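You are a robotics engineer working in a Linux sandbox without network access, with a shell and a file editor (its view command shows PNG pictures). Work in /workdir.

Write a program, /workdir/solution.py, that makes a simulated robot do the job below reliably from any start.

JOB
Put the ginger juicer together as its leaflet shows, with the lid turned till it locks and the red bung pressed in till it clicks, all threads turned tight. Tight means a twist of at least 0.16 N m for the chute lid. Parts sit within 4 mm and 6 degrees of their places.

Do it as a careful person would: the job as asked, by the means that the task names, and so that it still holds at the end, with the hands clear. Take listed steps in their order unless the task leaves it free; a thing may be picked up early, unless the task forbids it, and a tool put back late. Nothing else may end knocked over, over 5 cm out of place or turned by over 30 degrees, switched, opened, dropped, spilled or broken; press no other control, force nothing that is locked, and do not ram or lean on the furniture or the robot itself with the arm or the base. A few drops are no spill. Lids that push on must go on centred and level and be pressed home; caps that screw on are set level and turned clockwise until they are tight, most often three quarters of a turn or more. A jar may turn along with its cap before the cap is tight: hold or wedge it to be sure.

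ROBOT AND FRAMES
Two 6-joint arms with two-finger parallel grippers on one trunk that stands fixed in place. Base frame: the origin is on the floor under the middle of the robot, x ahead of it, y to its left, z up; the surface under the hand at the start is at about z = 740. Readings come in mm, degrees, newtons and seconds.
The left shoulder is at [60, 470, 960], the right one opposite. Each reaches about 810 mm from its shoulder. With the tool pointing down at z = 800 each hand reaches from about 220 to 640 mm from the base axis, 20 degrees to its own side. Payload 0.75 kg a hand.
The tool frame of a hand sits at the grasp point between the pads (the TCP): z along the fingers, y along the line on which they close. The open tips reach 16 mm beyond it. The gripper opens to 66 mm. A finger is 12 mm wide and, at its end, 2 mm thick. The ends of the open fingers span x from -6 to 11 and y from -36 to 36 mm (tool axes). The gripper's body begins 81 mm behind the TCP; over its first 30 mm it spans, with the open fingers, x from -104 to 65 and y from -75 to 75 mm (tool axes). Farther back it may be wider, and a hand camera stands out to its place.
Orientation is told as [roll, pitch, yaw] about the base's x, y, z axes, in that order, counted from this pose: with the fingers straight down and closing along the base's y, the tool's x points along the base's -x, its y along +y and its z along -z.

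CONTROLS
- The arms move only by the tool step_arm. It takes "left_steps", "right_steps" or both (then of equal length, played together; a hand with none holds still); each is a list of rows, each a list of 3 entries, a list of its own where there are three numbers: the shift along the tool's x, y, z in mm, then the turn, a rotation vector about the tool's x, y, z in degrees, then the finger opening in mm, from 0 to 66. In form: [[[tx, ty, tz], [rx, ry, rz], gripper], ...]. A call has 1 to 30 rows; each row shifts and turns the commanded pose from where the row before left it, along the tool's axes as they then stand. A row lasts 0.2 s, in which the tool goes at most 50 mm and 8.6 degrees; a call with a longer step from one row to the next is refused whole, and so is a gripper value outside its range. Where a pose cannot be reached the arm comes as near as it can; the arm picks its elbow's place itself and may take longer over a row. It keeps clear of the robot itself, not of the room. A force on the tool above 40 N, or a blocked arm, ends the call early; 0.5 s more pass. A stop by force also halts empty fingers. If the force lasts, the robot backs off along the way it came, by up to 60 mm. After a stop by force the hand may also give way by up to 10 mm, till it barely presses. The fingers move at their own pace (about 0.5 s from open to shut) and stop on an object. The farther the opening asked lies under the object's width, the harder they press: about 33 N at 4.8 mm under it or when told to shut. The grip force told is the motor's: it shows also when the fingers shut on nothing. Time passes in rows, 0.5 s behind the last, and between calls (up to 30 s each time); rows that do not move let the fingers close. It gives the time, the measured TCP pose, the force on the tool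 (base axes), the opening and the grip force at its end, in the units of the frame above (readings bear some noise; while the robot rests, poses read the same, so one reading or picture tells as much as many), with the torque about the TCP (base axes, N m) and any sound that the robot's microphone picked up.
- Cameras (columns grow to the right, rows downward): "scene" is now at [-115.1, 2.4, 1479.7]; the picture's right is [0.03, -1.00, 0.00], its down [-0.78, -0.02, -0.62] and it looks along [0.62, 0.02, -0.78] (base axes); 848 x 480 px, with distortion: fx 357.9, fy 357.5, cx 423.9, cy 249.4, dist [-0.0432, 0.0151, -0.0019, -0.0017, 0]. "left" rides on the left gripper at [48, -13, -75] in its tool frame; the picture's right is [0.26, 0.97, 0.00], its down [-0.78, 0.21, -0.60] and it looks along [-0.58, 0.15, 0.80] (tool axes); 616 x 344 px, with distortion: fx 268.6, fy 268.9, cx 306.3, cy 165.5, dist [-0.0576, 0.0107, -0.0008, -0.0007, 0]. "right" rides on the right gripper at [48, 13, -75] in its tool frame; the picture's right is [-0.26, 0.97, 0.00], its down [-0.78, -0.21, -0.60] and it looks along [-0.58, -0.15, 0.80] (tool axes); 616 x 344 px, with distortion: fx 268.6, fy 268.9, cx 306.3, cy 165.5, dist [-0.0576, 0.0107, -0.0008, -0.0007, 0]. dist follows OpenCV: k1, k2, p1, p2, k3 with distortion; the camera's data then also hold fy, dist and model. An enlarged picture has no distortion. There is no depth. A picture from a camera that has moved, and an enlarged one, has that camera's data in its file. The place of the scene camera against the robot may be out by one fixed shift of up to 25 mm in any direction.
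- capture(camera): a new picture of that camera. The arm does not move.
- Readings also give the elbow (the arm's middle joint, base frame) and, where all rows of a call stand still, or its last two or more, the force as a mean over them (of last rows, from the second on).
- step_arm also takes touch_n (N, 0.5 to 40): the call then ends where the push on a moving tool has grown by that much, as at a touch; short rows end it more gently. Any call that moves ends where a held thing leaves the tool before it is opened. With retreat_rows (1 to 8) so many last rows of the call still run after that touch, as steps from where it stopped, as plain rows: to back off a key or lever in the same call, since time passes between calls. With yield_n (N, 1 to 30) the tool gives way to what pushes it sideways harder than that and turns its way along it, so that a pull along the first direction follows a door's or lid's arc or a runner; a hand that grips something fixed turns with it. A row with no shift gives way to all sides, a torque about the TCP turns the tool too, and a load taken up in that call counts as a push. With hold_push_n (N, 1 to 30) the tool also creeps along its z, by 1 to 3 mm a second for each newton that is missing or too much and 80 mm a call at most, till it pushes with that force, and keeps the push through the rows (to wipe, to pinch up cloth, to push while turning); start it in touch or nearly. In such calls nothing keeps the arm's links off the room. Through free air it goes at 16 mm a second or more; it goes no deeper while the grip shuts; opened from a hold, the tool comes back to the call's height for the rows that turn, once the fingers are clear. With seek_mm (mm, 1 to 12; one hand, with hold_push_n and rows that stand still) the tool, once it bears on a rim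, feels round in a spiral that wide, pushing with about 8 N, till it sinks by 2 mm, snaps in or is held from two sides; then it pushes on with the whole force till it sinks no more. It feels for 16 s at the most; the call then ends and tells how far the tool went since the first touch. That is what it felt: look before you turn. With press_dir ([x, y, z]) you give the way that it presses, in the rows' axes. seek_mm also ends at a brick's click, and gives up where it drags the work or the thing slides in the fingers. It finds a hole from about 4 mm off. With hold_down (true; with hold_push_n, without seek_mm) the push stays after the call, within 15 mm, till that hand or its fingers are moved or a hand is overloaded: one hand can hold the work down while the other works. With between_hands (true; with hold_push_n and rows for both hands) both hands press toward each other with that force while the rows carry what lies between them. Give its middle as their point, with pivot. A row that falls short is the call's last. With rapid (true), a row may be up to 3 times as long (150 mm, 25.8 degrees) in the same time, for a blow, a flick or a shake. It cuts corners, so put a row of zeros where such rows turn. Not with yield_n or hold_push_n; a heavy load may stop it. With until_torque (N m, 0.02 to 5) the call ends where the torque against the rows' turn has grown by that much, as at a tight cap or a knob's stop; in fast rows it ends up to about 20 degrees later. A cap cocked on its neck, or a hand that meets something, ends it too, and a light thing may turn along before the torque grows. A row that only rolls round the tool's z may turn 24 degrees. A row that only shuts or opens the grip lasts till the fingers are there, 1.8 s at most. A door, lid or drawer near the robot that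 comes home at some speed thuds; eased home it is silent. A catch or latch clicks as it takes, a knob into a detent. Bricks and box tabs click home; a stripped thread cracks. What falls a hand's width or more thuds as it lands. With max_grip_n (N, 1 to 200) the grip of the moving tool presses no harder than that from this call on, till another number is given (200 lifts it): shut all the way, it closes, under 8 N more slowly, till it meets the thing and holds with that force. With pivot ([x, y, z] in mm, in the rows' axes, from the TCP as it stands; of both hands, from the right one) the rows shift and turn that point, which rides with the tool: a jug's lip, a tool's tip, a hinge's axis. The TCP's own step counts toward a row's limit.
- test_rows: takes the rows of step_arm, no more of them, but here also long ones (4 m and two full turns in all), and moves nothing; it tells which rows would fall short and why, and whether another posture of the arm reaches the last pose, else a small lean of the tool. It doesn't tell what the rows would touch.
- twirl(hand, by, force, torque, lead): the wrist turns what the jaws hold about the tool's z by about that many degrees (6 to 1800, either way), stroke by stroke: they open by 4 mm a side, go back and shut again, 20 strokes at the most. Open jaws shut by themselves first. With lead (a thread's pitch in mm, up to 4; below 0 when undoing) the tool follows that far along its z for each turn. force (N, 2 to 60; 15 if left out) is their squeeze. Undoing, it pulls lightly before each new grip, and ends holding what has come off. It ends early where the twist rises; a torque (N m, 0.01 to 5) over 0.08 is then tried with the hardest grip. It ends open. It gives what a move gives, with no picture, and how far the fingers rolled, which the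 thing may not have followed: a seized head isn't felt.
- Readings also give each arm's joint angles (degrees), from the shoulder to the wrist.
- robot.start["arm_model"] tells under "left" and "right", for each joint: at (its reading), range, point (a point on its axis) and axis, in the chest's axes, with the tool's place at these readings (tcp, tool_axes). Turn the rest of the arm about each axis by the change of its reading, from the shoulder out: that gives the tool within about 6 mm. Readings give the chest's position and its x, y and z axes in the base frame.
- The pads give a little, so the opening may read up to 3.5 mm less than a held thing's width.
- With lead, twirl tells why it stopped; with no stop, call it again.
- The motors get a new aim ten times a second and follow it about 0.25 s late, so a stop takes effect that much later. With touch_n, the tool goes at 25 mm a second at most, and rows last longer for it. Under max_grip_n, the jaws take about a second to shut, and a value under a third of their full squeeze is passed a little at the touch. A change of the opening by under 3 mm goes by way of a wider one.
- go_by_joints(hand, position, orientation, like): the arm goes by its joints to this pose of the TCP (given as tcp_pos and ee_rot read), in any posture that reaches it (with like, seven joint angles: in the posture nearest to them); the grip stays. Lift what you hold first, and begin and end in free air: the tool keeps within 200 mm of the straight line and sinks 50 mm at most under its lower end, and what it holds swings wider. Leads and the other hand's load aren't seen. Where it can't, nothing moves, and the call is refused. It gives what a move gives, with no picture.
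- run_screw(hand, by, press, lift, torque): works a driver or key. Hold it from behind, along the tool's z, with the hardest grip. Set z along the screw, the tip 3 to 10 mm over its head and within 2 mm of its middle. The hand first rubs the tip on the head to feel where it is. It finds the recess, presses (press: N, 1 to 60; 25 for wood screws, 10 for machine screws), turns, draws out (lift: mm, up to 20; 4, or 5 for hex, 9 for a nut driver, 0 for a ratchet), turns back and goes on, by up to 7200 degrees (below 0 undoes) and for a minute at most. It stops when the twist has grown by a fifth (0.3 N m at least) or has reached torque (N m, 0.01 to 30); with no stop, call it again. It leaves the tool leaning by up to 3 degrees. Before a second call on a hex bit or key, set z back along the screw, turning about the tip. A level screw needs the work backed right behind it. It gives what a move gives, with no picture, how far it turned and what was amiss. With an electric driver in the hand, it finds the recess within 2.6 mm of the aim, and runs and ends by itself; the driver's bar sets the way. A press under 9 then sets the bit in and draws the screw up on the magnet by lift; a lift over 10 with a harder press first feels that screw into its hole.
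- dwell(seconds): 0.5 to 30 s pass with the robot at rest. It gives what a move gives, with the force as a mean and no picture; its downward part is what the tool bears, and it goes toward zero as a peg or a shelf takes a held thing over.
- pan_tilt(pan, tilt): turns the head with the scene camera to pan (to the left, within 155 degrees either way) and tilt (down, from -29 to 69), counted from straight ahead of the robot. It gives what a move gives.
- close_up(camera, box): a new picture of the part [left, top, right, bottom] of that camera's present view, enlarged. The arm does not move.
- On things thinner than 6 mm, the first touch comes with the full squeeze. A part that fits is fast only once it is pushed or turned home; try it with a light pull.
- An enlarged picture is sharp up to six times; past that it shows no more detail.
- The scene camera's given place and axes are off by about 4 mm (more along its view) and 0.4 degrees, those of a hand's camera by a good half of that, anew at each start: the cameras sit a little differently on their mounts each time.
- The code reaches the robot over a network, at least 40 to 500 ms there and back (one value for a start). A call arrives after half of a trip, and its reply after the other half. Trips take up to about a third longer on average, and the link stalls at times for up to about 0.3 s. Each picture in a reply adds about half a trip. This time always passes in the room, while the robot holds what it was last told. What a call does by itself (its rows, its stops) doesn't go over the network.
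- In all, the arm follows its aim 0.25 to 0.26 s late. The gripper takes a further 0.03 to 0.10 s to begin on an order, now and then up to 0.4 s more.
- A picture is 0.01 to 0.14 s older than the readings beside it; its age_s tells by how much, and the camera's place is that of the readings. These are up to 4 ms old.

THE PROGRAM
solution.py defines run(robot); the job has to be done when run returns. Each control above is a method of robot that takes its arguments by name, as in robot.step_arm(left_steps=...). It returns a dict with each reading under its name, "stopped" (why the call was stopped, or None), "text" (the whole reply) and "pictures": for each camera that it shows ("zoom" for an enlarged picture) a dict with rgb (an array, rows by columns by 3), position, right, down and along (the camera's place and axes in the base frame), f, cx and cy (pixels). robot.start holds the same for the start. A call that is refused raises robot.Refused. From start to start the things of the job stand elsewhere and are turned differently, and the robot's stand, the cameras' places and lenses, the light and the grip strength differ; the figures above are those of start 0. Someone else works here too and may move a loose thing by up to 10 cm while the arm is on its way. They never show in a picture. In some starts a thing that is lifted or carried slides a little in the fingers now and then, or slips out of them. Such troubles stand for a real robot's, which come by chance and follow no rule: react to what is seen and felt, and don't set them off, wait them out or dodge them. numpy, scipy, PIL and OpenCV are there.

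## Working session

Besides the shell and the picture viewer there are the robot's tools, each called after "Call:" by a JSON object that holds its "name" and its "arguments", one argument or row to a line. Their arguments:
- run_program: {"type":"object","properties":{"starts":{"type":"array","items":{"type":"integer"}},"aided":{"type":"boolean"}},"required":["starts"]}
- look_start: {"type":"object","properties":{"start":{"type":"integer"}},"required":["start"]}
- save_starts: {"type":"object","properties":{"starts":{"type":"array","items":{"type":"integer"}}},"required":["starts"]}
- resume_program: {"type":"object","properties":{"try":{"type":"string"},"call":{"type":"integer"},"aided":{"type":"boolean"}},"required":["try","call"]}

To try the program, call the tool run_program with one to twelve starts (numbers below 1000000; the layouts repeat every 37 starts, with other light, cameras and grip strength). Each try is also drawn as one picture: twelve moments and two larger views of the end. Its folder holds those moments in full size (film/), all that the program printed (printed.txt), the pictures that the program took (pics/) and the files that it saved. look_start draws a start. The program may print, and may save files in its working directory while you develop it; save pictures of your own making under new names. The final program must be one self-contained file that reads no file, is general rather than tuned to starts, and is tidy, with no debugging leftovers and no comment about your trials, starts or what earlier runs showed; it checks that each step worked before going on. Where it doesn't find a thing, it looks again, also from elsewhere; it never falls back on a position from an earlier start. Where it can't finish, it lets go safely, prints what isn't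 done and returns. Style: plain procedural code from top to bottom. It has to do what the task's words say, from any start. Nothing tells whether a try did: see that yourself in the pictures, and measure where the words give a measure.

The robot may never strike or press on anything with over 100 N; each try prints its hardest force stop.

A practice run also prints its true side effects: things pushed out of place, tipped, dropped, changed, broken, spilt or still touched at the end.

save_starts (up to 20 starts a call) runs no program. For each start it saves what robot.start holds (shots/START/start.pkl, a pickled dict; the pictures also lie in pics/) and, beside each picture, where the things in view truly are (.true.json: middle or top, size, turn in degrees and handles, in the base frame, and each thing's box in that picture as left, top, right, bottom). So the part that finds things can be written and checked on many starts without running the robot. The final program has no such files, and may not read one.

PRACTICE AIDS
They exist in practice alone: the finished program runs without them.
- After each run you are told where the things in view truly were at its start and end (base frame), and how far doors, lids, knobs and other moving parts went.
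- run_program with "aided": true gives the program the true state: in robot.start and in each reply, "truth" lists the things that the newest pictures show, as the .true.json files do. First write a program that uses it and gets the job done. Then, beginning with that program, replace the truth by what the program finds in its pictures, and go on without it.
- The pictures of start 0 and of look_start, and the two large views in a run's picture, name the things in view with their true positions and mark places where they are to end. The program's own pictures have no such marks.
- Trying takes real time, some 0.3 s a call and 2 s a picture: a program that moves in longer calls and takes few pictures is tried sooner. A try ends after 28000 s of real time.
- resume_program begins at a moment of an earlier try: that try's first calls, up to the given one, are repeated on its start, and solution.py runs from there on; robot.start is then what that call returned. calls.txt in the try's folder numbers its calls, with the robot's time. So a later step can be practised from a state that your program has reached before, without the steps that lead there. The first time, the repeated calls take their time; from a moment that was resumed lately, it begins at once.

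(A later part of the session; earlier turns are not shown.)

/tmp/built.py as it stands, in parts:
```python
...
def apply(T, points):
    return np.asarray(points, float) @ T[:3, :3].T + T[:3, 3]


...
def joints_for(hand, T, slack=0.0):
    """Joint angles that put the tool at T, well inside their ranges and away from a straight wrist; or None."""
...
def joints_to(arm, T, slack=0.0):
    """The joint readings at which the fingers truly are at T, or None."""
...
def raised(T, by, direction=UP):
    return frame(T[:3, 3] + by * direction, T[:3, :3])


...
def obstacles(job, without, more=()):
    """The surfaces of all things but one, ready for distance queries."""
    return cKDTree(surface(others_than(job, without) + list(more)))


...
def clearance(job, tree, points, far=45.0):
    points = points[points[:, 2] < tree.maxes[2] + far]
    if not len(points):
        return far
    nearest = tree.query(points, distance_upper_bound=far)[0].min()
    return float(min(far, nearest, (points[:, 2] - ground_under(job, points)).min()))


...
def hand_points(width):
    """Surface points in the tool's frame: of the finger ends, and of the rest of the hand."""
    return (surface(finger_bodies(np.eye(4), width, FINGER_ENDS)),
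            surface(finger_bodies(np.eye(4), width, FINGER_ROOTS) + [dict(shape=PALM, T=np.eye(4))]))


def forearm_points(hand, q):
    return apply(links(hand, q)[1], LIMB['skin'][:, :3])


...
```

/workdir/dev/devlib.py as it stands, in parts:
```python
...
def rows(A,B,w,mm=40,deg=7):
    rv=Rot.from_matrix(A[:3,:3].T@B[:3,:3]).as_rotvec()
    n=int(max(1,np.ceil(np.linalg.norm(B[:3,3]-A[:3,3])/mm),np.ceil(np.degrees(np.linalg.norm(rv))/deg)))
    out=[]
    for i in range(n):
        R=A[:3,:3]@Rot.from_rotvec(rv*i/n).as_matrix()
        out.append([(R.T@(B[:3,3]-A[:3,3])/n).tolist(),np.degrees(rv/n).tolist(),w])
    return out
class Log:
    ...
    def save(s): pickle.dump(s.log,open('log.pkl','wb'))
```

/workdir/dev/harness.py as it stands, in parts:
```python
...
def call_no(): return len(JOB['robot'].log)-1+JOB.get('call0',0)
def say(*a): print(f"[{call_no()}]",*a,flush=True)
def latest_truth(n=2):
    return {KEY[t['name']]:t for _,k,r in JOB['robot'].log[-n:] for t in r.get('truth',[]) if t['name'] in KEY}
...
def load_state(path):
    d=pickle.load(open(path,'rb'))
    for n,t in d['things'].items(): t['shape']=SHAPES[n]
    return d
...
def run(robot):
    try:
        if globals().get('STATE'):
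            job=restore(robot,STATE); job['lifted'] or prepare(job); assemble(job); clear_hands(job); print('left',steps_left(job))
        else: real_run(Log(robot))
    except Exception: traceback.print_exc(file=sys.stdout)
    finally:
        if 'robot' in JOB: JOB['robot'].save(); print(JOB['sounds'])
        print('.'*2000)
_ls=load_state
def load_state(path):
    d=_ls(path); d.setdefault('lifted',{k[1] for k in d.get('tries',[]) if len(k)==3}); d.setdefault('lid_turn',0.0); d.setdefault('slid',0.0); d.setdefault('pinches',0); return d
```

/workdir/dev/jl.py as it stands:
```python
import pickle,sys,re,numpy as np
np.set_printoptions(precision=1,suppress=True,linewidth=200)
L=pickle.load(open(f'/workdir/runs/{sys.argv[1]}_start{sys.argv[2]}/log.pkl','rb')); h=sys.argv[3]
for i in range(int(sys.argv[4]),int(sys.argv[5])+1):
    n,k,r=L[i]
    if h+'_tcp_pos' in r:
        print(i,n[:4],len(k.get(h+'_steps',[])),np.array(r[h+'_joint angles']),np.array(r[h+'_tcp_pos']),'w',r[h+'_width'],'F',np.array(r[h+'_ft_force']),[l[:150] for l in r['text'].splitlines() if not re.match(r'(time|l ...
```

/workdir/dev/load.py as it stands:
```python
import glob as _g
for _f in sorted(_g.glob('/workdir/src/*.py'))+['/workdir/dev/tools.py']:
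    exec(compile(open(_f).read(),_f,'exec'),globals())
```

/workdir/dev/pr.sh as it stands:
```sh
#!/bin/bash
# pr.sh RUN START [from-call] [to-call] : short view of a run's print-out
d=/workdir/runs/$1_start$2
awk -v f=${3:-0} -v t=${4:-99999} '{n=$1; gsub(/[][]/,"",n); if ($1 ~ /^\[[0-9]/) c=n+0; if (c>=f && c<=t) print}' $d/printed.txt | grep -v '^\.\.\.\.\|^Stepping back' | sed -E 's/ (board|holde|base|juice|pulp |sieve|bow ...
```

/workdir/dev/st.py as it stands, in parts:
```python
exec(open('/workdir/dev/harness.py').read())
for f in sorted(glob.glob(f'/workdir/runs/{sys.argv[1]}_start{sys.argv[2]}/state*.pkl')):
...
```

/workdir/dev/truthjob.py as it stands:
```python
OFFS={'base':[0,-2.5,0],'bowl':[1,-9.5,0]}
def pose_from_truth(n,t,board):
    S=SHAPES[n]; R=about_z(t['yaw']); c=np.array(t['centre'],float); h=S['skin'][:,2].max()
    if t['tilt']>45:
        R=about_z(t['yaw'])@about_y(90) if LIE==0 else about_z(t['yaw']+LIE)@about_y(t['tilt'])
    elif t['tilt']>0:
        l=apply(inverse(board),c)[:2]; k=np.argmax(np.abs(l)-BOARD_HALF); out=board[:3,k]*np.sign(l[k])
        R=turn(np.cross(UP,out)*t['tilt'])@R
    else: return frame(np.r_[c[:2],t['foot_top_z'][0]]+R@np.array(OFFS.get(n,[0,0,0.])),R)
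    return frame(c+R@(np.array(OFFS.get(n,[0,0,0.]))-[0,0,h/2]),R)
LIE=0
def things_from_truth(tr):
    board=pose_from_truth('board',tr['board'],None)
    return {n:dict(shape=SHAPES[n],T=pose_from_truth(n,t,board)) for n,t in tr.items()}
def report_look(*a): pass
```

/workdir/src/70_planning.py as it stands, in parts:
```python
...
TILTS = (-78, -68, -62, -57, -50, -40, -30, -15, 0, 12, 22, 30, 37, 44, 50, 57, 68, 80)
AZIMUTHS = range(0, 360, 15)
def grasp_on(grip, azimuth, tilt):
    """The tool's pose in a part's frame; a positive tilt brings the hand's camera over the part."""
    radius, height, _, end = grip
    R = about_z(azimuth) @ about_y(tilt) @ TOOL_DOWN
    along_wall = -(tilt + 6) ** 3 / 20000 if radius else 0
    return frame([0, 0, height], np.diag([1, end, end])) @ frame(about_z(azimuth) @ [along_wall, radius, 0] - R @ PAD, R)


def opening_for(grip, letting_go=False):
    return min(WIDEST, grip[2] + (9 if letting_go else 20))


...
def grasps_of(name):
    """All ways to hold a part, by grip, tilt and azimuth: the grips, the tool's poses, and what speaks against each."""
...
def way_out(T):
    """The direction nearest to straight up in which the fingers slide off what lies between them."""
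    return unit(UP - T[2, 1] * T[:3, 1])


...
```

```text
................................................................................................................................................................................................................................................................................................................................................................................................................................................................................................................................................................................................................................................................................................................................................................................................................................................................................................................................................................................................................................................................................................................................................................................................................................................................................................................................................................................................................................................................................................................................................................................................................................................................................................................................................................................................................................................................................................................................................................................................................................................................................

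start 27: the program ran to its end; ended at 934 s after 505 calls; force stops 0; side effects: none; picture: runs/037_start27/film.png
truly, at the start (base frame, mm): juicer base middle [525.0, -49.0, 816.0], turned -172.0 degrees; juice cup middle [676.0, -184.0, 768.0], turned 103.0 degrees; froth sieve middle [316.0, 4.0, 764.0], turned 48.0 degrees; pulp cup middle [473.0, -267.0, 788.0], turned 108.0 degrees; juicing bowl middle [560.0, 147.0, 783.0], turned 109.0 degrees; wiper cage middle [426.0, 235.0, 777.0], turned -89.0 degrees; strainer screen middle [317.0, 116.0, 779.0], turned 118.0 degrees; juicer auger middle [336.0, 325.0, 773.0], turned 60.0 degrees; feed hopper middle [389.0, -224.0, 768.0], turned -90.0 degrees; ginger pusher middle [448.0, -450.0, 791.0], turned -3.0 degrees; spout bung middle [356.0, -406.0, 769.0], turned -89.0 degrees; chute lid middle [550.0, -457.0, 778.0], turned -163.0 degrees; juicer prep board middle [466.0, -79.0, 746.0], turned -89.0 degrees; bung holder middle [356.0, -406.0, 759.0], turned -89.0 degrees
truly, at the end (base frame, mm): juicer base middle [525.0, -49.0, 816.0], turned -172.0 degrees; pulp cup middle [426.0, -59.0, 798.0], turned -144.0 degrees; juicing bowl middle [527.0, -57.0, 883.0], turned -172.0 degrees; wiper cage middle [525.0, -49.0, 882.0], turned -16.0 degrees; strainer screen middle [525.0, -47.0, 884.0], turned 105.0 degrees; juicer auger middle [524.0, -46.0, 885.0], turned 1.0 degrees; feed hopper middle [524.0, -48.0, 957.0], turned -173.0 degrees; ginger pusher middle [524.0, -49.0, 956.0], turned -55.0 degrees; chute lid middle [525.0, -47.0, 931.0], turned 144.0 degrees; bung holder middle [356.0, -406.0, 759.0], turned -89.0 degrees
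 =0.85/63 pushe=0.91/180 cage=0.69/92 bung=0.77/97 sieve=0.96/114 hoppe=0.92/275 juice=1.00/23 all=0.84/1761 shift [ 0.  -0.3 -0.3  0.   0.   0. ]  pusher: e [-0.3  1.1  0.6] tilt 0.1/0 foot 917.0
[496] refit pusher [(75, 0.9, array([522.4, -39.2, 918. ]), 0.4), (61, 0.91, array([522.3, -39.2, 918. ]), 0.4)]
[496] seated? pusher [0.99 1.07 0.96] 0.3503221552760829
[499] STEP survey [] 214
[503] juicer [0.84]
[503] SURVEY missing [] fix [ 0.93 -9.03] 
The juicer is put together.
['heard: snap']
.............................................................................................................................................................................................................................................................................................................................................................................................................................................................................................................................................................................................................................................................................................................................................................................................................................................................................................................................................................................................................................................................................................................................................................................................................................................................................................................................................................................................................................................................................................................................................................................................................................................................................................................................................................................................................................................................................................................................................................................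...................................................................................................

start 28: the program ran to its end; ended at 993 s after 576 calls; force stops 2, the hardest at 40 N; side effects: none; picture: runs/037_start28/film.png
truly, at the start (base frame, mm): juicer base middle [593.0, 32.0, 816.0], turned -91.0 degrees; juice cup middle [716.0, -149.0, 783.0], turned 95.0 degrees; froth sieve middle [430.0, -201.0, 764.0], turned 44.0 degrees; pulp cup middle [460.0, -96.0, 788.0], turned 114.0 degrees; juicing bowl middle [715.0, 345.0, 781.0], turned 172.0 degrees; wiper cage middle [462.0, 43.0, 777.0], turned 53.0 degrees; strainer screen middle [498.0, 233.0, 779.0], turned -91.0 degrees; juicer auger middle [535.0, 314.0, 780.0], turned -78.0 degrees; feed hopper middle [403.0, 160.0, 768.0], turned -46.0 degrees; ginger pusher middle [553.0, -187.0, 791.0], turned 93.0 degrees; spout bung middle [411.0, -291.0, 769.0], turned -91.0 degrees; chute lid middle [641.0, -373.0, 774.0], turned -8.0 degrees; bung holder middle [411.0, -291.0, 759.0], turned -91.0 degrees; juicer prep board middle [530.0, 32.0, 746.0], turned -91.0 degrees
truly, at the end (base frame, mm): juicer base middle [584.0, 38.0, 816.0], turned -90.0 degrees; juice cup middle [582.0, 137.0, 798.0], turned 70.0 degrees; froth sieve middle [583.0, 137.0, 832.0], turned -166.0 degrees; pulp cup middle [582.0, -61.0, 798.0], turned 94.0 degrees; juicing bowl middle [592.0, 40.0, 883.0], turned -92.0 degrees; wiper cage middle [582.0, 40.0, 882.0], turned -10.0 degrees; strainer screen middle [582.0, 40.0, 884.0], turned -14.0 degrees; juicer auger middle [582.0, 38.0, 885.0], turned 30.0 degrees; feed hopper middle [583.0, 39.0, 957.0], turned -121.0 degrees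; ginger pusher middle [583.0, 39.0, 956.0], turned 158.0 degrees; spout bung middle [585.0, 117.0, 889.0], turned -1.0 degrees; chute lid middle [582.0, 40.0, 931.0], turned -109.0 degrees
 =1.00/57 pushe=0.81/165 cage=0.43/97 bung=0.71/103 sieve=0.94/106 hoppe=0.81/241 bowl=0.82/155 all=0.80/1500 shift [-0.1 -0.2 -0.1 -0.1  0.  -0. ]  pusher: e [0.6 0.4 0.3] tilt 0.1/0 foot 917.0
[564] refit pusher [(59, 0.84, array([568.1,  37.7, 917.8]), 0.2), (46, 0.84, array([568.1,  37.7, 917.9]), 0.2)]
[564] seated? pusher [0.06 0.37 0.78] 0.19084205992474965
[568] STEP survey [] 177
[574] juicer [0.84]
[574] SURVEY missing [] fix [15.17  1.58] 
The juicer is put together.
['heard: snap']
...............................................................................................................................................................................................................................................................................................................................................................................................................................................................................................................................................................................................................................................................................................................................................................................................................................................................................................................................................................................................................................................................................................................................................................................................................................................................................................................................................................................................................................................................................................................................................................................................................................................................................................................................................................................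.................................................................................................................................................................................................................................................................................................

start 30: the program ran to its end; ended at 628 s after 370 calls; force stops 0; side effects: none; picture: runs/037_start30/film.png
truly, at the start (base frame, mm): juicer base middle [491.0, 133.0, 816.0], turned -91.0 degrees; juice cup middle [619.0, 112.0, 782.0], turned -97.0 degrees; froth sieve middle [298.0, -1.0, 764.0], turned 63.0 degrees; pulp cup middle [284.0, -276.0, 781.0], turned 6.0 degrees; juicing bowl middle [558.0, 454.0, 783.0], turned 77.0 degrees; wiper cage middle [416.0, 500.0, 777.0], turned -38.0 degrees; strainer screen middle [308.0, 257.0, 779.0], turned -2.0 degrees; juicer auger middle [443.0, 312.0, 780.0], turned 6.0 degrees; feed hopper middle [331.0, 131.0, 768.0], turned 135.0 degrees; ginger pusher middle [420.0, -121.0, 791.0], turned 60.0 degrees; spout bung middle [307.0, -188.0, 769.0], turned -91.0 degrees; chute lid middle [513.0, -284.0, 773.0], turned -49.0 degrees; bung holder middle [307.0, -188.0, 759.0], turned -91.0 degrees; juicer prep board middle [429.0, 135.0, 746.0], turned -91.0 degrees
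truly, at the end (base frame, mm): juicer base middle [491.0, 133.0, 816.0], turned -91.0 degrees; juice cup middle [492.0, 232.0, 798.0], turned -127.0 degrees; froth sieve middle [491.0, 233.0, 832.0], turned 52.0 degrees; pulp cup middle [488.0, 35.0, 798.0], turned -25.0 degrees; juicing bowl middle [498.0, 135.0, 883.0], turned -92.0 degrees; wiper cage middle [488.0, 135.0, 882.0], turned -3.0 degrees; strainer screen middle [489.0, 135.0, 884.0], turned -77.0 degrees; feed hopper middle [489.0, 134.0, 957.0], turned 74.0 degrees; ginger pusher middle [489.0, 134.0, 956.0], turned 83.0 degrees; spout bung middle [491.0, 212.0, 889.0], turned -142.0 degrees; chute lid middle [488.0, 135.0, 931.0], turned -95.0 degrees
147 juice=0.97/24 pushe=0.82/182 cage=0.18/125 bung=0.75/74 sieve=0.98/130 hoppe=0.89/273 all=0.80/1747 shift [-0.  -0.1  0.1 -0.   0.1  0. ]  pusher: e [-0.5  0.6  0.7] tilt 0.1/0 foot 917.0
[361] refit pusher [(70, 0.89, array([496.7, 146.1, 918.4]), 0.2), (55, 0.89, array([496.6, 146.1, 918.4]), 0.2)]
[361] seated? pusher [-0.35  0.32  1.37] 0.22916445956671416
[364] STEP survey [] 129
[368] juicer [0.82]
[368] SURVEY missing [] fix [ -8.2 -11.4] 
The juicer is put together.
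['heard: snap']
................................................................................................................................................................................................................................................................................................................................................................................................................................................................................................................................................................................................................................................................................................................................................................................................................................................................................................................................................................................................................................................................................................................................................................................................................................................................................................................................................................................................................................................................................................................................................................................................................................................................................................................................................................................................................................................................................................................................................................................................................................................................................

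start 32: the program ran to its end; ended at 969 s after 462 calls; force stops 0; side effects: none; picture: runs/037_start32/film.png
truly, at the start (base frame, mm): juicer base middle [540.0, -32.0, 816.0], turned -90.0 degrees; juice cup middle [429.0, -342.0, 788.0], turned -10.0 degrees; froth sieve middle [341.0, 68.0, 764.0], turned 169.0 degrees; pulp cup middle [371.0, -54.0, 788.0], turned -126.0 degrees; juicing bowl middle [609.0, 251.0, 783.0], turned 114.0 degrees; wiper cage middle [447.0, 343.0, 777.0], turned -48.0 degrees; strainer screen middle [444.0, 169.0, 779.0], turned -90.0 degrees; juicer auger middle [289.0, 308.0, 773.0], turned -99.0 degrees; feed hopper middle [377.0, -238.0, 768.0], turned 70.0 degrees; ginger pusher middle [682.0, -171.0, 760.0], turned 87.0 degrees; spout bung middle [360.0, -356.0, 769.0], turned -90.0 degrees; chute lid middle [585.0, -443.0, 773.0], turned -178.0 degrees; bung holder middle [360.0, -356.0, 759.0], turned -90.0 degrees; juicer prep board middle [477.0, -32.0, 746.0], turned -90.0 degrees
truly, at the end (base frame, mm): juicer base middle [540.0, -32.0, 816.0], turned -90.0 degrees; juice cup middle [539.0, 66.0, 798.0], turned 38.0 degrees; froth sieve middle [540.0, 66.0, 832.0], turned -37.0 degrees; pulp cup middle [537.0, -131.0, 798.0], turned -146.0 degrees; juicing bowl middle [548.0, -30.0, 883.0], turned -91.0 degrees; wiper cage middle [538.0, -30.0, 882.0], turned 164.0 degrees; strainer screen middle [538.0, -31.0, 884.0], turned -173.0 degrees; feed hopper middle [537.0, -31.0, 957.0], turned -25.0 degrees; ginger pusher middle [538.0, -31.0, 956.0], turned 48.0 degrees; spout bung middle [539.0, 46.0, 889.0], turned -76.0 degrees; chute lid middle [538.0, -31.0, 931.0], turned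 -28.0 degrees; bung holder middle [360.0, -356.0, 759.0], turned -91.0 degrees
77/141 lid=0.77/227 pulp =0.94/85 cage=0.42/115 sieve=0.98/112 hoppe=0.84/222 pushe=0.87/161 all=0.81/1273 shift [-0.2 -0.5 -0.2 -0.   0.  -0. ]  pusher: e [-0.2  0.   0.5] tilt 0.1/0 foot 917.0
[450] refit pusher [(63, 0.88, array([539.6, -42.1, 917.9]), 0.2), (51, 0.88, array([539.6, -42.1, 918. ]), 0.2)]
[450] seated? pusher [0.09 1.   0.91] 0.17578250747645774
[454] STEP survey [] 133
[460] juicer [0.82]
[460] SURVEY missing [] fix [-1.97 10.98] 
The juicer is put together.
['heard: snap']
.............................................................................................................................................................................................................................................................................................................................................................................................................................................................................................................................................................................................................................................................................................................................................................................................................................................................................................................................................................................................................................................................................................................................................................................................................................................................................................................................................................................................................................................................................................................................................................................................................................................................................................................................................................................................................................................................................................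...................................................................................................................................................................................
```

```bash
cd /workdir; for s in 1 4 6 9 11 12 14 15 27 28 30 32; do echo "== $s"; grep 'TROUBLE\|SLIDE\|FETCH\|REFUSED\|gone' runs/037_start$s/printed.txt | sed -E 's/np.float64//g' | cut -c1-170 | uniq -f1 -c | head -12; done
python - <<'E'
p='/workdir/dev/harness.py'; s=open(p).read()
s=s.replace('''def say(*a): print(f"[{call_no()}]",*a,flush=True)''','''def say(*a):
    with open('said.txt','a') as f: print(f"[{call_no()}]",*a,file=f)''')
s=s.replace("        print('.'*2000)\n","")
open(p,'w').write(s)
E
sed -i 's#\$d/printed.txt#$(ls $d/said.txt 2>/dev/null || echo $d/printed.txt)#' dev/pr.sh
```

```text
== 1
      1 [252] TROUBLE the strainer is not where it was ['taken']
      1 [271] TROUBLE a move was stopped: stopped in row 8 (right hand): the held thing left the tool; the commanded pose is now the measured one ['stopped in row 8 (right hand):
      1 [318] TROUBLE the auger is not in the hand ['taken']
== 4
== 6
      1 [430] TROUBLE the pusher is not in the hand ['5.70 times; it has an f, cx and cy of its own']
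      1 [443] TROUBLE no hand can take the pusher to its place ['taken']
      1 [452] gone pusher
      1 [454] TROUBLE no hand can take the pusher to its place ['taken']
      1 [463] gone pusher
      1 [465] TROUBLE no hand can take the pusher to its place ['taken']
      1 [474] gone pusher
      1 [476] TROUBLE no hand can take the pusher to its place ['taken']
      1 [485] gone pusher
      1 [487] TROUBLE no hand can take the pusher to its place ['taken']
      1 [496] gone pusher
      1 [498] TROUBLE no hand can take the pusher to its place ['taken']
== 9
      1 [8] FETCH juice cup inf inf [(inf, 50), (inf, 80), (inf, 110)]
      9 [8] TROUBLE no hand can take the juice cup to its place ['2.91 times; it has an f, cx and cy of its own']
== 11
      1 [102] TROUBLE a move was stopped: stopped in row 8 (left hand): the force on the tool passed its limit at 40 N (the readings are from after the stop); the commanded pose 
== 12
      1 [153] TROUBLE the bung is not where it was ['taken']
== 14
      1 [97] TROUBLE the bowl is not where it was ['taken']
      2 [125] TROUBLE the bowl is nowhere to be seen ['taken']
      1 [202] TROUBLE the bung is not where it was ['taken']
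== 15
== 27
      1 [48] TROUBLE the juice cup is not between the fingers []
== 28
      1 [319] TROUBLE the auger is not where it was ['taken']
      1 [362] TROUBLE the hand cannot bring the auger to its place ['stops so far: 1, the hardest at 40 N', 'stopped in row 7 (left hand): the force on the tool passed its limit 
      1 [378] TROUBLE a pose is out of reach ['5.30 times; it has an f, cx and cy of its own']
== 30
== 32
```

```bash
cd /workdir; bash dev/pr.sh 037 6 400 505 | grep -v nudge | cut -c1-200
```

```text
[401] look r strai=0.30/27 cage=0.52/75 all=0.81/1386 shift [0.1 0.1 -0.1 -0. -0. -0.] hopper: e [0.6 -0.4 0.5] tilt 0.3/0 foot 965.0
[404] hover miss [0.13 -0.02 2.27]
[406] look r strai=0.49/32 auger=0.64/177 all=0.78/613 shift [-0.2 0.1 0.2 -0. -0. -0.] hopper: e [-0. -0.5 0.6] tilt 0.6/0 foot 949.0
[406] entry miss [-0.59 -0. 0.59]
[410] look r strai=0.58/32 auger=0.48/173 bung=0.62/64 all=0.72/628 shift [-0.4 0. 0.2 0. -0.1 0.] hopper: e [-0.5 0.1 0.8] tilt 0.2/0 foot 941.0
[410] seat miss hopper [-0.2 0.53 0.8]
[414] look r strai=0.47/23 cage=0.49/80 all=0.83/2075 shift [0. -0.2 -0.4 -0. 0.1 -0.] hopper: e [0.3 0.1 0.6] tilt 0.1/0 foot 941.0
[414] refit hopper [(145, 0.88, ([571.5, -39.1, 941.8]), 0.1), (116, 0.88, ([571.5, -39.1, 941.8]), 0.0)]
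[414] seated? hopper [-0.38 -0.38 0.74] 0.051386697540496566
[414] STEP move_part ['pusher'] 117
[414] PLAN pusher right (0, 65, 24.0, 1) tilt 44 cost 0.9 
[418] look r all=0.82/917 shift [0.3 0.6 -0.1 0. 0. 0.] pusher: e [-0.8 -0.1 0.3] tilt 81.8/82 foot 725.0
[418] refit pusher [(117, 0.84, ([345.5, -390.7, 754.8]), 81.8), (-23, 0.41, ([344.7, -470.2, 759.7]), 97.7)]
[419] look r all=0.88/581 shift [0.1 -0. -0.2 -0. 0. 0.] pusher: e [-0.5 -0.2 0.4] tilt 81.7/82 foot 725.0
[421] look r all=0.88/557 shift [0.2 -0.1 -0. 0. 0.1 0.] pusher: e [-0.5 -0.2 0.2] tilt 81.8/82 foot 725.0
[423] take miss [-0.05 -0.19 0.43]
[424] width 23.2
[426] look r pushe=0.58/72 all=0.83/160 shift [-0.2 -0.7 1.2 -0.6 -0.1 -0.1] pusher: e [-1.7 -11.1 2.6] tilt 70.3/82 foot 743.0
[430] look r pulp =0.65/75 cage=0.63/37 pushe=0.46/188 all=0.83/1261 shift [0.1 -0.4 -0. 0. 0. -0.1] pusher: e [3.5 -3.1 13.7] tilt 4.8/12 foot 974.0
[430] hold -4.180157771911129 19.7 (0.45903819100866233, 188)
[430] TROUBLE the pusher is not in the hand ['5.70 times; it has an f, cx and cy of its own']
[440] juicer [0.82]
[440] SURVEY missing ['pusher'] fix [-3.27 -8.78] 
[440] STEP move_part ['pusher'] 123
[443] look r all=0.88/698 shift [-1.3 0.1 -0. -0.1 -0.3 0.2] 
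[443] SURVEY missing [] fix [-3.27 -8.78] 
[443] TROUBLE no hand can take the pusher to its place ['taken']
[452] juicer [0.82]
[452] gone pusher
[452] SURVEY missing ['pusher'] fix [-3.27 -8.78] 
[452] STEP move_part ['pusher'] 143
[454] look r all=0.85/821 shift [-1.1 0.1 -0.2 -0.1 -0.3 0.1] 
[454] SURVEY missing [] fix [-3.27 -8.78] 
[454] TROUBLE no hand can take the pusher to its place ['taken']
[463] juicer [0.82]
[463] gone pusher
[463] SURVEY missing ['pusher'] fix [-3.27 -8.78] 
[463] STEP move_part ['pusher'] 163
[465] look r sieve=0.60/18 all=0.83/943 shift [-0.8 0. -0.1 -0.1 -0.2 0.1] 
[465] SURVEY missing [] fix [-3.27 -8.78] 
[465] TROUBLE no hand can take the pusher to its place ['taken']
[474] juicer [0.82]
[474] gone pusher
[474] SURVEY missing ['pusher'] fix [-3.27 -8.78] 
[474] STEP move_part ['pusher'] 182
[476] look r all=0.83/972 shift [-1. -0.2 -0.4 -0.2 -0.1 -0.1] 
[476] SURVEY missing [] fix [-3.27 -8.78] 
[476] TROUBLE no hand can take the pusher to its place ['taken']
[485] juicer [0.82]
[485] gone pusher
[485] SURVEY missing ['pusher'] fix [-3.27 -8.78] 
[485] STEP move_part ['pusher'] 202
[487] look r cage=0.67/19 sieve=0.64/20 all=0.81/982 shift [-0.6 0.3 -0.4 -0.1 -0.1 0.] 
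[487] SURVEY missing [] fix [-3.27 -8.78] 
[487] TROUBLE no hand can take the pusher to its place ['taken']
[496] juicer [0.82]
[496] gone pusher
[496] SURVEY missing ['pusher'] fix [-3.27 -8.78] 
[496] STEP move_part ['pusher'] 220
[498] look r sieve=0.67/19 all=0.81/990 shift [-0.5 0.2 -0.1 -0.1 -0.2 0.] 
[498] SURVEY missing [] fix [-3.27 -8.78] 
[498] TROUBLE no hand can take the pusher to its place ['taken']
```

```bash
cd /workdir; cat dev/looks.py; python dev/looks.py 037_start6 421 426 429 430 443 2>&1 | tail -1
```

```text
import sys,glob,numpy as np
from PIL import Image
d=glob.glob(f'/workdir/runs/{sys.argv[1]}*')[0]
ims=[Image.open(f'{d}/look{int(k):03d}.jpg') for k in sys.argv[2:]]
w,h=ims[0].size; c=2 if len(ims)<=4 else 3; k=1 if c==2 else 2/3
w,h=int(w*k),int(h*k); M=Image.new('RGB',(w*min(c,len(ims)),h*((len(ims)+c-1)//c)))
for i,im in enumerate(ims): M.paste(im.resize((w,h),Image.LANCZOS),(i%c*w,i//c*h))
M.save('/tmp/m.png')
```

View /tmp/m.png

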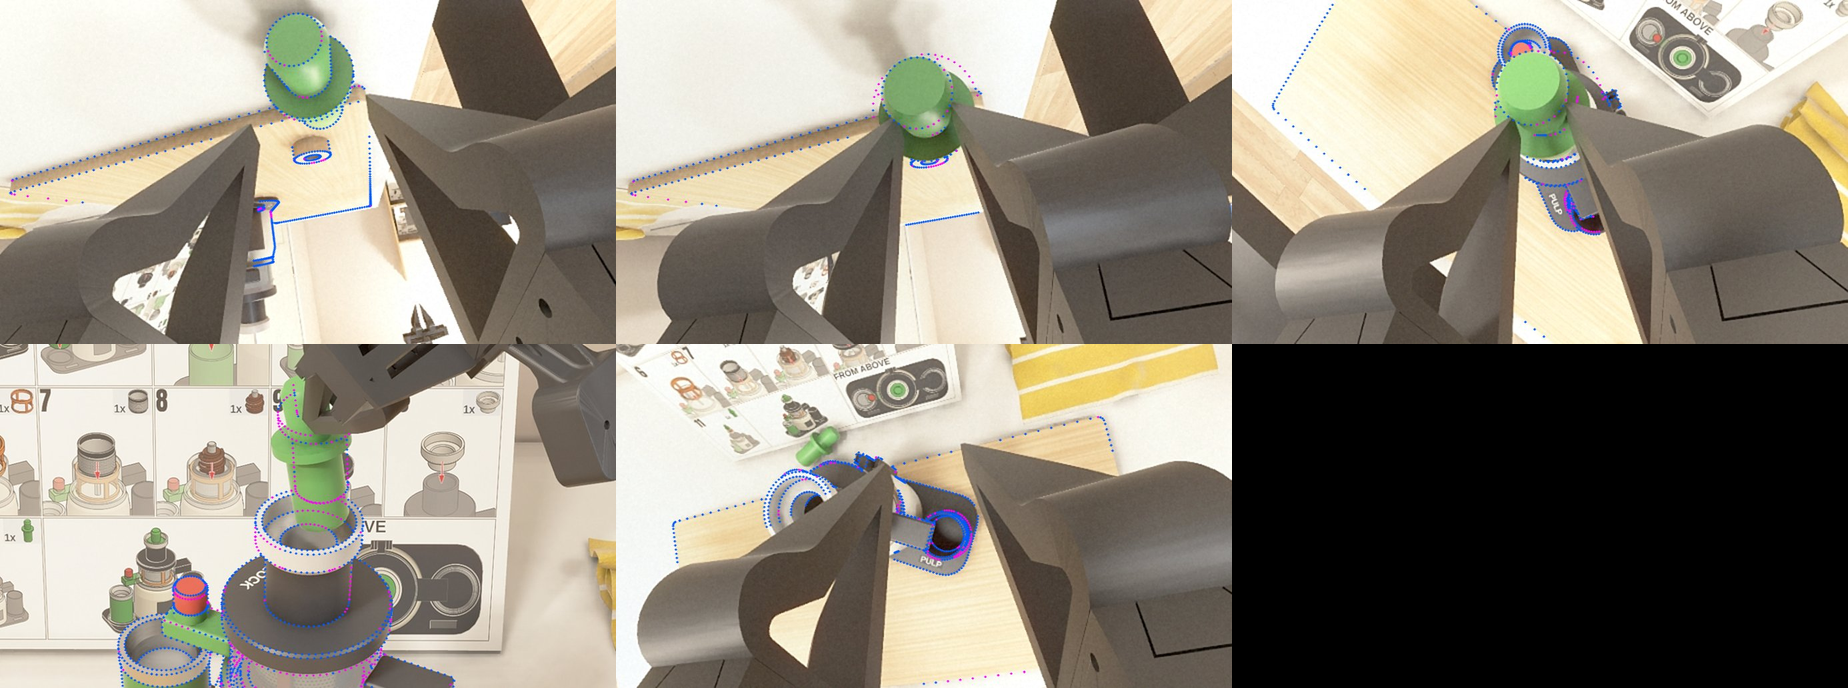

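```bash
cd /workdir; export OMP_NUM_THREADS=1 OPENBLAS_NUM_THREADS=1; cat > /tmp/d9.py <<'E'
exec(open('/workdir/dev/harness.py').read())
say=print
job=load_state(sys.argv[1]); name=sys.argv[2]
T=job['things'][name]['T']; print(T.round(2)); tree=obstacles(job,name)
grips,poses,own=grasps_of(name)
for arm in job['arms'].values():
  C=collections.Counter(); rows=[]
  for g,t,a in np.argwhere(own<np.inf):
    tool=T@poses[g,t,a]
    if not(tool[2,2]<-0.15 and abs(tool[2,1])<0.6): C['dir']+=1; continue
    q=joints_to(arm,tool)
    if q is None: C['ik']+=1; continue
    high=joints_to(arm,raised(tool,45,way_out(tool)))
    ends,body=hand_points(opening_for(grips[g]))
    rows.append((grips[g][:2],TILTS[t],AZIMUTHS[a],q.round(),high is not None,round(clearance(job,tree,apply(tool,ends),12.0),1),round(clearance(job,tree,apply(tool,body),30),1),round(clearance(job,tree,forearm_points(arm['hand'],q),30),1)))
  print(arm['hand'],C)
  for r in rows[:40]: print(*r)
E
python /tmp/d9.py runs/037_start9/state008.pkl 'juice cup'; python -c "
from PIL import Image
im=Image.open('/workdir/runs/037_start9/survey008.jpg'); print(im.size); im.crop((500,0,1500,500)).save('/tmp/m.png')"
```

```text
[[   0.96   -0.      0.29  727.5 ]
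 [   0.      1.      0.   -131.1 ]
 [  -0.29   -0.      0.96  747.9 ]
 [   0.      0.      0.      1.  ]]
left Counter({'ik': 976, 'dir': 464})
right Counter({'ik': 976, 'dir': 464})
(1825, 618)
```

View /tmp/m.png

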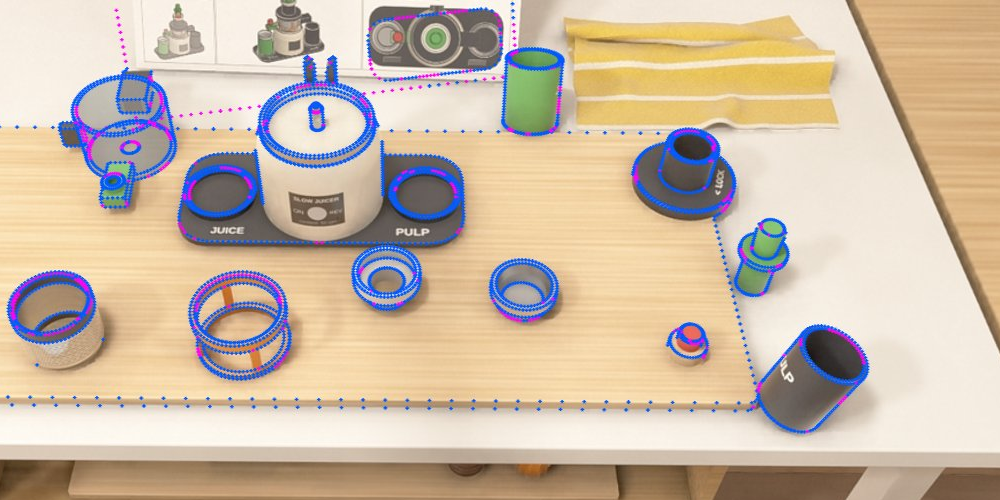

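```bash
cd /workdir; export OMP_NUM_THREADS=1 OPENBLAS_NUM_THREADS=1; python - <<'E'
import pickle
s=pickle.load(open('/workdir/shots/9/start.pkl','rb'))
m=s['arm_model']['right']
print(m if isinstance(m,dict) and len(str(m))<1500 else str(m)[:1500])
E
cat > /tmp/d9.py <<'E'
exec(open('/workdir/dev/harness.py').read())
say=print
job=load_state(sys.argv[1]); name=sys.argv[2]
T=job['things'][name]['T']; tree=obstacles(job,name)
arm=job['arms']['right']
for dx in (0,-12):
  rows=[]
  for grip in [(0,58,56.8,1),(0,64,56.8,1),(26.9,67,3.0,1),(-26.9,67,3,1)]:
   for tilt in range(-95,96,3):
    for az in range(0,360,5):
      tool=raised(T,dx,np.eye(3)[0])@grasp_on(grip,az,tilt)
      q=joints_for('right',tool,40)
      if q is not None and q[4]>5: rows.append((round(max(q[1]-72,20-q[2]),1),grip[:2],tilt,az,q.round(),round(tool[2,1],2)))
  for r in sorted(rows,key=lambda r:r[0])[:8]: print(dx,*r)
E
python /tmp/d9.py runs/037_start9/state008.pkl 'juice cup'
```

```text
{'at': [51.42, 13.46, 0.0, 77.63, 0.0, 89.87, 51.17], 'range': [[-175.0, 175.0], [-104.0, 70.0], [0.0, 0.0], [2.0, 178.0], [-175.0, 175.0], [-105.0, 126.0], [-175.0, 175.0]], 'point': [[60.0, -470.0, -48.1], [60.0, -470.0, 0.0], [60.0, -470.0, 0.0], [139.7, -370.1, 277.9], [264.4, -213.8, 274.1], [326.7, -135.7, 272.2], [325.6, -137.0, 167.5]], 'axis': [[0.0, 0.0, 1.0], [-0.7817, 0.6236, 0.0], [0.0, 0.0, 0.0], [-0.7817, 0.6236, 0.0], [0.6235, 0.7816, -0.019], [-0.7817, 0.6236, 0.0], [-0.0105, -0.0131, -0.9999]], 'slides': [False, False, False, False, False, False, False], 'tcp': [324.7, -138.3, 72.5], 'tool_axes': [[-0.9999, -0.0035, 0.0097], [-0.0036, 0.9999, -0.013], [-0.0097, -0.0131, -0.9999]]}
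0 -4.8 (0, 64) 76 205 [ 26.  67.  45.  14.   7. 173.] -0.12
0 -4.7 (0, 64) -86 25 [  26.   67.   50.  178.    8. -171.] 0.12
0 -4.7 (0, 64) -83 20 [  28.   67.   48. -110.    6.  118.] 0.09
0 -4.7 (0, 64) -80 20 [ 28.  67.  45. -60.   6.  69.] 0.09
0 -4.7 (0, 64) 79 200 [  28.   67.   46.  -58.    6. -113.] -0.09
0 -4.7 (0, 64) 82 200 [  28.   67.   48. -108.    6.  -64.] -0.09
0 -4.6 (0, 64) -77 25 [26. 67. 44. 14.  7. -7.] 0.12
0 -4.5 (0, 58) 76 205 [ 26.  68.  45.  16.   6. 171.] -0.12
-12 -7.7 (0, 64) -83 25 [  27.   64.   54.  178.    7. -170.] 0.12
-12 -7.7 (0, 64) -80 20 [ 28.  64.  52. -92.   6. 101.] 0.09
-12 -7.7 (0, 64) 79 200 [ 28.  64.  52. -90.   6. -81.] -0.09
-12 -7.6 (0, 64) 76 200 [  28.   64.   50.  -45.    7. -126.] -0.09
-12 -7.6 (0, 64) 82 205 [ 27.  64.  55. 177.   6.  10.] -0.12
-12 -7.5 (0, 64) -83 20 [  28.   64.   54. -129.    8.  138.] 0.09
-12 -7.5 (0, 64) -80 30 [  25.   64.   52.  106.    8. -101.] 0.14
-12 -7.5 (0, 64) -77 20 [ 28.  64.  49. -46.   7.  55.] 0.09
```

```bash
cd /workdir; export OMP_NUM_THREADS=1 OPENBLAS_NUM_THREADS=1; cat > /tmp/d9.py <<'E'
exec(open('/workdir/dev/harness.py').read())
say=print
job=load_state(sys.argv[1]); name=sys.argv[2]
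T=job['things'][name]['T']; tree=obstacles(job,name)
arm=job['arms']['right']
for dx in (0,-12):
  for grip in [(0,58,56.8,1),(0,64,56.8,1)]:
   rows=[]
   for tilt in range(-95,96,3):
    for az in range(0,360,5):
      tool=raised(T,dx,np.eye(3)[0])@grasp_on(grip,az,tilt)
      q=joints_for('right',tool,40)
      if q is not None and q[4]>16 and abs(q[3])<150 and abs(q[5])<160:
        ends,body=hand_points(66.); t2=T@grasp_on(grip,az,tilt)
        rows.append((round(max(q[1]-70,22-q[2]),1),grip[:2],tilt,az,q.round(),round(tool[2,1],2),round(clearance(job,tree,apply(t2,ends),12.0),1),round(clearance(job,tree,apply(t2,body),30),1)))
   for r in sorted(rows,key=lambda r:r[0])[:7]: print(dx,*r)
E
python /tmp/d9.py runs/037_start9/state008.pkl 'juice cup'; bash dev/pr.sh 037 28 0 60 | grep -v 'nudge' | cut -c1-150 | head -30; python dev/jl.py 037 28 right 14 30
```

```text
0 -0.8 (0, 58) -86 35 [  23.   69.   48.  124.   17. -120.] 0.16 12.0 13.5
0 -0.7 (0, 58) -89 15 [  30.   69.   49. -126.   17.  136.] 0.07 12.0 14.2
0 -0.6 (0, 58) 85 215 [ 23.  69.  49. 123.  16.  61.] -0.16 12.0 -23.8
0 -0.5 (0, 58) 73 195 [  29.   69.   39.  -34.   18. -136.] -0.07 12.0 14.1
0 -0.4 (0, 58) -71 25 [26. 70. 37.  8. 18. -1.] 0.12 12.0 30.0
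0 -0.4 (0, 58) 70 210 [ 24.  70.  38.  27.  19. 158.] -0.14 12.0 6.2
0 -0.4 (0, 58) 88 195 [  30.   70.   49. -125.   17.  -45.] -0.07 12.0 -24.1
0 -1.2 (0, 64) -86 35 [  23.   69.   48.  122.   16. -117.] 0.16 12.0 19.3
0 -1.1 (0, 64) -89 15 [  30.   69.   48. -124.   17.  134.] 0.07 12.0 19.9
0 -1.1 (0, 64) 76 215 [ 22.  69.  42.  64.  16. 120.] -0.16 12.0 1.4
0 -0.9 (0, 64) -77 35 [ 22.  69.  41.  64.  16. -60.] 0.16 12.0 25.7
0 -0.9 (0, 64) 88 195 [  30.   69.   49. -123.   16.  -47.] -0.07 12.0 -18.3
0 -0.7 (0, 64) 73 195 [  29.   69.   38.  -32.   19. -138.] -0.07 12.0 19.8
0 -0.6 (0, 64) -89 35 [  23.   69.   49.  134.   19. -130.] 0.16 12.0 14.1
-12 -4.0 (0, 58) -86 15 [  31.   66.   53. -122.   16.  132.] 0.07 12.0 19.0
-12 -3.9 (0, 58) 73 215 [ 23.  66.  47.  61.  16. 122.] -0.16 12.0 0.9
-12 -3.7 (0, 58) -74 35 [ 23.  66.  46.  61.  16. -58.] 0.16 12.0 24.9
-12 -3.6 (0, 58) -86 35 [  23.   66.   54.  133.   18. -129.] 0.16 12.0 13.5
-12 -3.4 (0, 58) 70 195 [  30.   67.   43.  -30.   20. -139.] -0.07 12.0 21.6
-12 -3.4 (0, 58) 85 215 [ 23.  67.  55. 132.  18.  52.] -0.16 12.0 -23.8
-12 -3.3 (0, 58) -89 15 [  31.   67.   54. -132.   19.  142.] 0.07 12.0 14.2
-12 -4.6 (0, 64) 70 200 [  28.   65.   44.  -13.   16. -158.] -0.09 12.0 25.8
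-12 -4.5 (0, 64) 70 210 [ 24.  66.  45.  31.  16. 154.] -0.14 12.0 9.9
-12 -4.3 (0, 64) 73 195 [  30.   66.   45.  -40.   16. -129.] -0.07 12.0 19.8
-12 -4.2 (0, 64) -71 20 [ 28.  66.  43. -14.  17.  22.] 0.09 12.0 30.0
-12 -4.1 (0, 64) -74 15 [ 30.  66.  44. -41.  17.  51.] 0.07 12.0 30.0
-12 -4.1 (0, 64) -71 30 [ 24.  66.  43.  31.  17. -25.] 0.14 12.0 30.0
-12 -4.1 (0, 64) 73 215 [ 23.  66.  47.  58.  17. 125.] -0.16 12.0 2.0
[10] SURVEY missing [] fix [15.17 1.58] 
[10] STEP fetch ['juice cup'] 29
[12] look l all=0.76/1744 shift [-14.7 1.3 -2.3 2.8 0.7 2.1] 
[14] look l juice=0.65/65 all=0.75/537 shift [1.4 -6.6 1.7 0.4 1. -0.4] 
[14] SURVEY missing [] fix [15.17 1.58] 
[14] STEP fetch ['bung'] 40
[17] look l board=0.66/60 all=0.76/530 shift [2.4 2.7 2.9 0.1 -1.3 0.2] 
[17] SURVEY missing ['strainer'] fix [15.17 1.58] 
[19] look l lid=0.64/99 pulp =0.63/104 juice=0.58/66 all=0.79/1467 shift [-1.3 -0.1 -1.9 0.2 -0. 0.1] 
[19] SURVEY missing ['strainer'] fix [15.17 1.58] 
[22] look l juice=0.65/207 bowl=0.47/251 all=0.76/1897 shift [-0.5 -0.1 -0.1 0.1 0.1 0.] 
[22] SURVEY missing [] fix [15.17 1.58] 
[22] STEP fetch ['auger'] 55
[22] STEP move_part ['juice cup'] 57
[22] PLAN juice cup right (0, 58, 56.8, 1) tilt -62 cost 6.0 relay [389. -38. 752.] 1.0
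[25] look r all=0.85/2073 shift [-18.9 0.9 -0.2 0.9 -0.3 0.6] juice cup: e [0.7 -0.7 0.3] tilt 20.7/19 foot 739.0
[27] look r all=0.90/85 shift [-0.7 -4.7 1.9 0. 0.2 -0.2] juice cup: e [1.1 -0.4 -0.2] tilt 19.6/19 foot 739.0
[30] look r all=0.80/126 shift [0.2 0.3 -0.3 -0.1 -0.6 0.2] juice cup: e [0.9 -0.4 -0.1] tilt 20.1/19 foot 739.0
[35] take miss [-1.76 -0.91 -1.46]
[36] width 54.7
[38] look r shift [0. 0. 0. 0. 0. 0.] juice cup: e [1.1 -0.3 -0.2] tilt 19.1/19 foot 768.0
[41] look r bung=0.66/64 all=0.79/536 shift [-0.7 2.6 0.2 0.6 0.3 0.6] juice cup: e [-0.1 -0.1 0.2] tilt 0.3/0 foot 768.0
[42] hover miss [-0.11 -0.61 -0.65]
[43] look r bung=0.66/64 sieve=0.67/179 all=0.78/542 shift [0.1 -0.1 -0.2 0. 0. -0.] juice cup: e [-0.4 0.8 -0.1] tilt 0.0/0 foot 758.0
[43] hover miss [-0.39 -0.18 2.87]
[45] look r bung=0.62/64 all=0.80/525 shift [-0. 0.3 0.1 0. 0. -0.] juice cup: e [0.5 -0. 0.1] tilt 0.2/0 foot 752.0
[45] seat miss juice cup [0.61 1.08 0.12]
[49] look r board=0.64/40 all=0.86/1139 shift [-0.1 0. 0. -0.1 0. 0.] juice cup: e [-0.5 0.1 0.] tilt 0.0/0 foot 752.0
[49] refit juice cup [(46, 0.89, ([389.8, -36.8, 752.]), 0.4), (36, 0.88, ([389.8, -36.8, 752.]), 0.4)]
[49] STEP move_part ['juice cup'] 71
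15 step 0 [-17.4 -35.4   0.  110.1  -0.4 106.1  52.3] [ 213.5 -519.5 1118.4] w 66.0 F [ 1.8 -0.2  0. ] []
16 step 0 [-17.4 -35.4   0.  110.1  -0.4 106.1  52.3] [ 213.5 -519.5 1118.5] w 66.0 F [0.2 0.2 0.1] []
18 step 0 [-17.4 -35.4   0.  110.1  -0.4 106.1  52.3] [ 213.4 -519.5 1118.5] w 66.0 F [-0.1  0.1  0.6] []
20 step 0 [-17.4 -35.4   0.  110.1  -0.4 106.1  52.3] [ 213.4 -519.5 1118.5] w 66.0 F [0.2 0.8 0.8] []
21 step 0 [-17.4 -35.5   0.  110.1  -0.4 106.1  52.3] [ 213.3 -519.5 1118.6] w 66.0 F [ 0.2  0.3 -0.1] []
23 step 0 [-17.4 -35.5   0.  110.1  -0.4 106.1  52.3] [ 213.3 -519.5 1118.6] w 66.0 F [ 0.1  0.1 -0.1] []
24 step 27 [ 42.9  43.5   0.   38.1 -11.6 108.9 -49.7] [ 459.  -150.9  987.9] w 66.0 F [-14.1 -13.   -4.8] []
26 step 17 [25.9 65.9  0.  26.2 -5.5 46.8 16.3] [ 722.4 -164.7  867.6] w 66.0 F [-18.2  -9.    2.4] []
28 step 4 [26.7 66.7  0.  30.2 -7.7 40.9 18.5] [ 721.  -156.8  840.9] w 66.0 F [1.5 1.5 4.4] []
29 go_b 0 [26.7 67.4  0.  27.9 -7.3 42.  18.3] [ 723.5 -155.1  846.7] w 66.0 F [-20.6 -10.9   2.2] []
```

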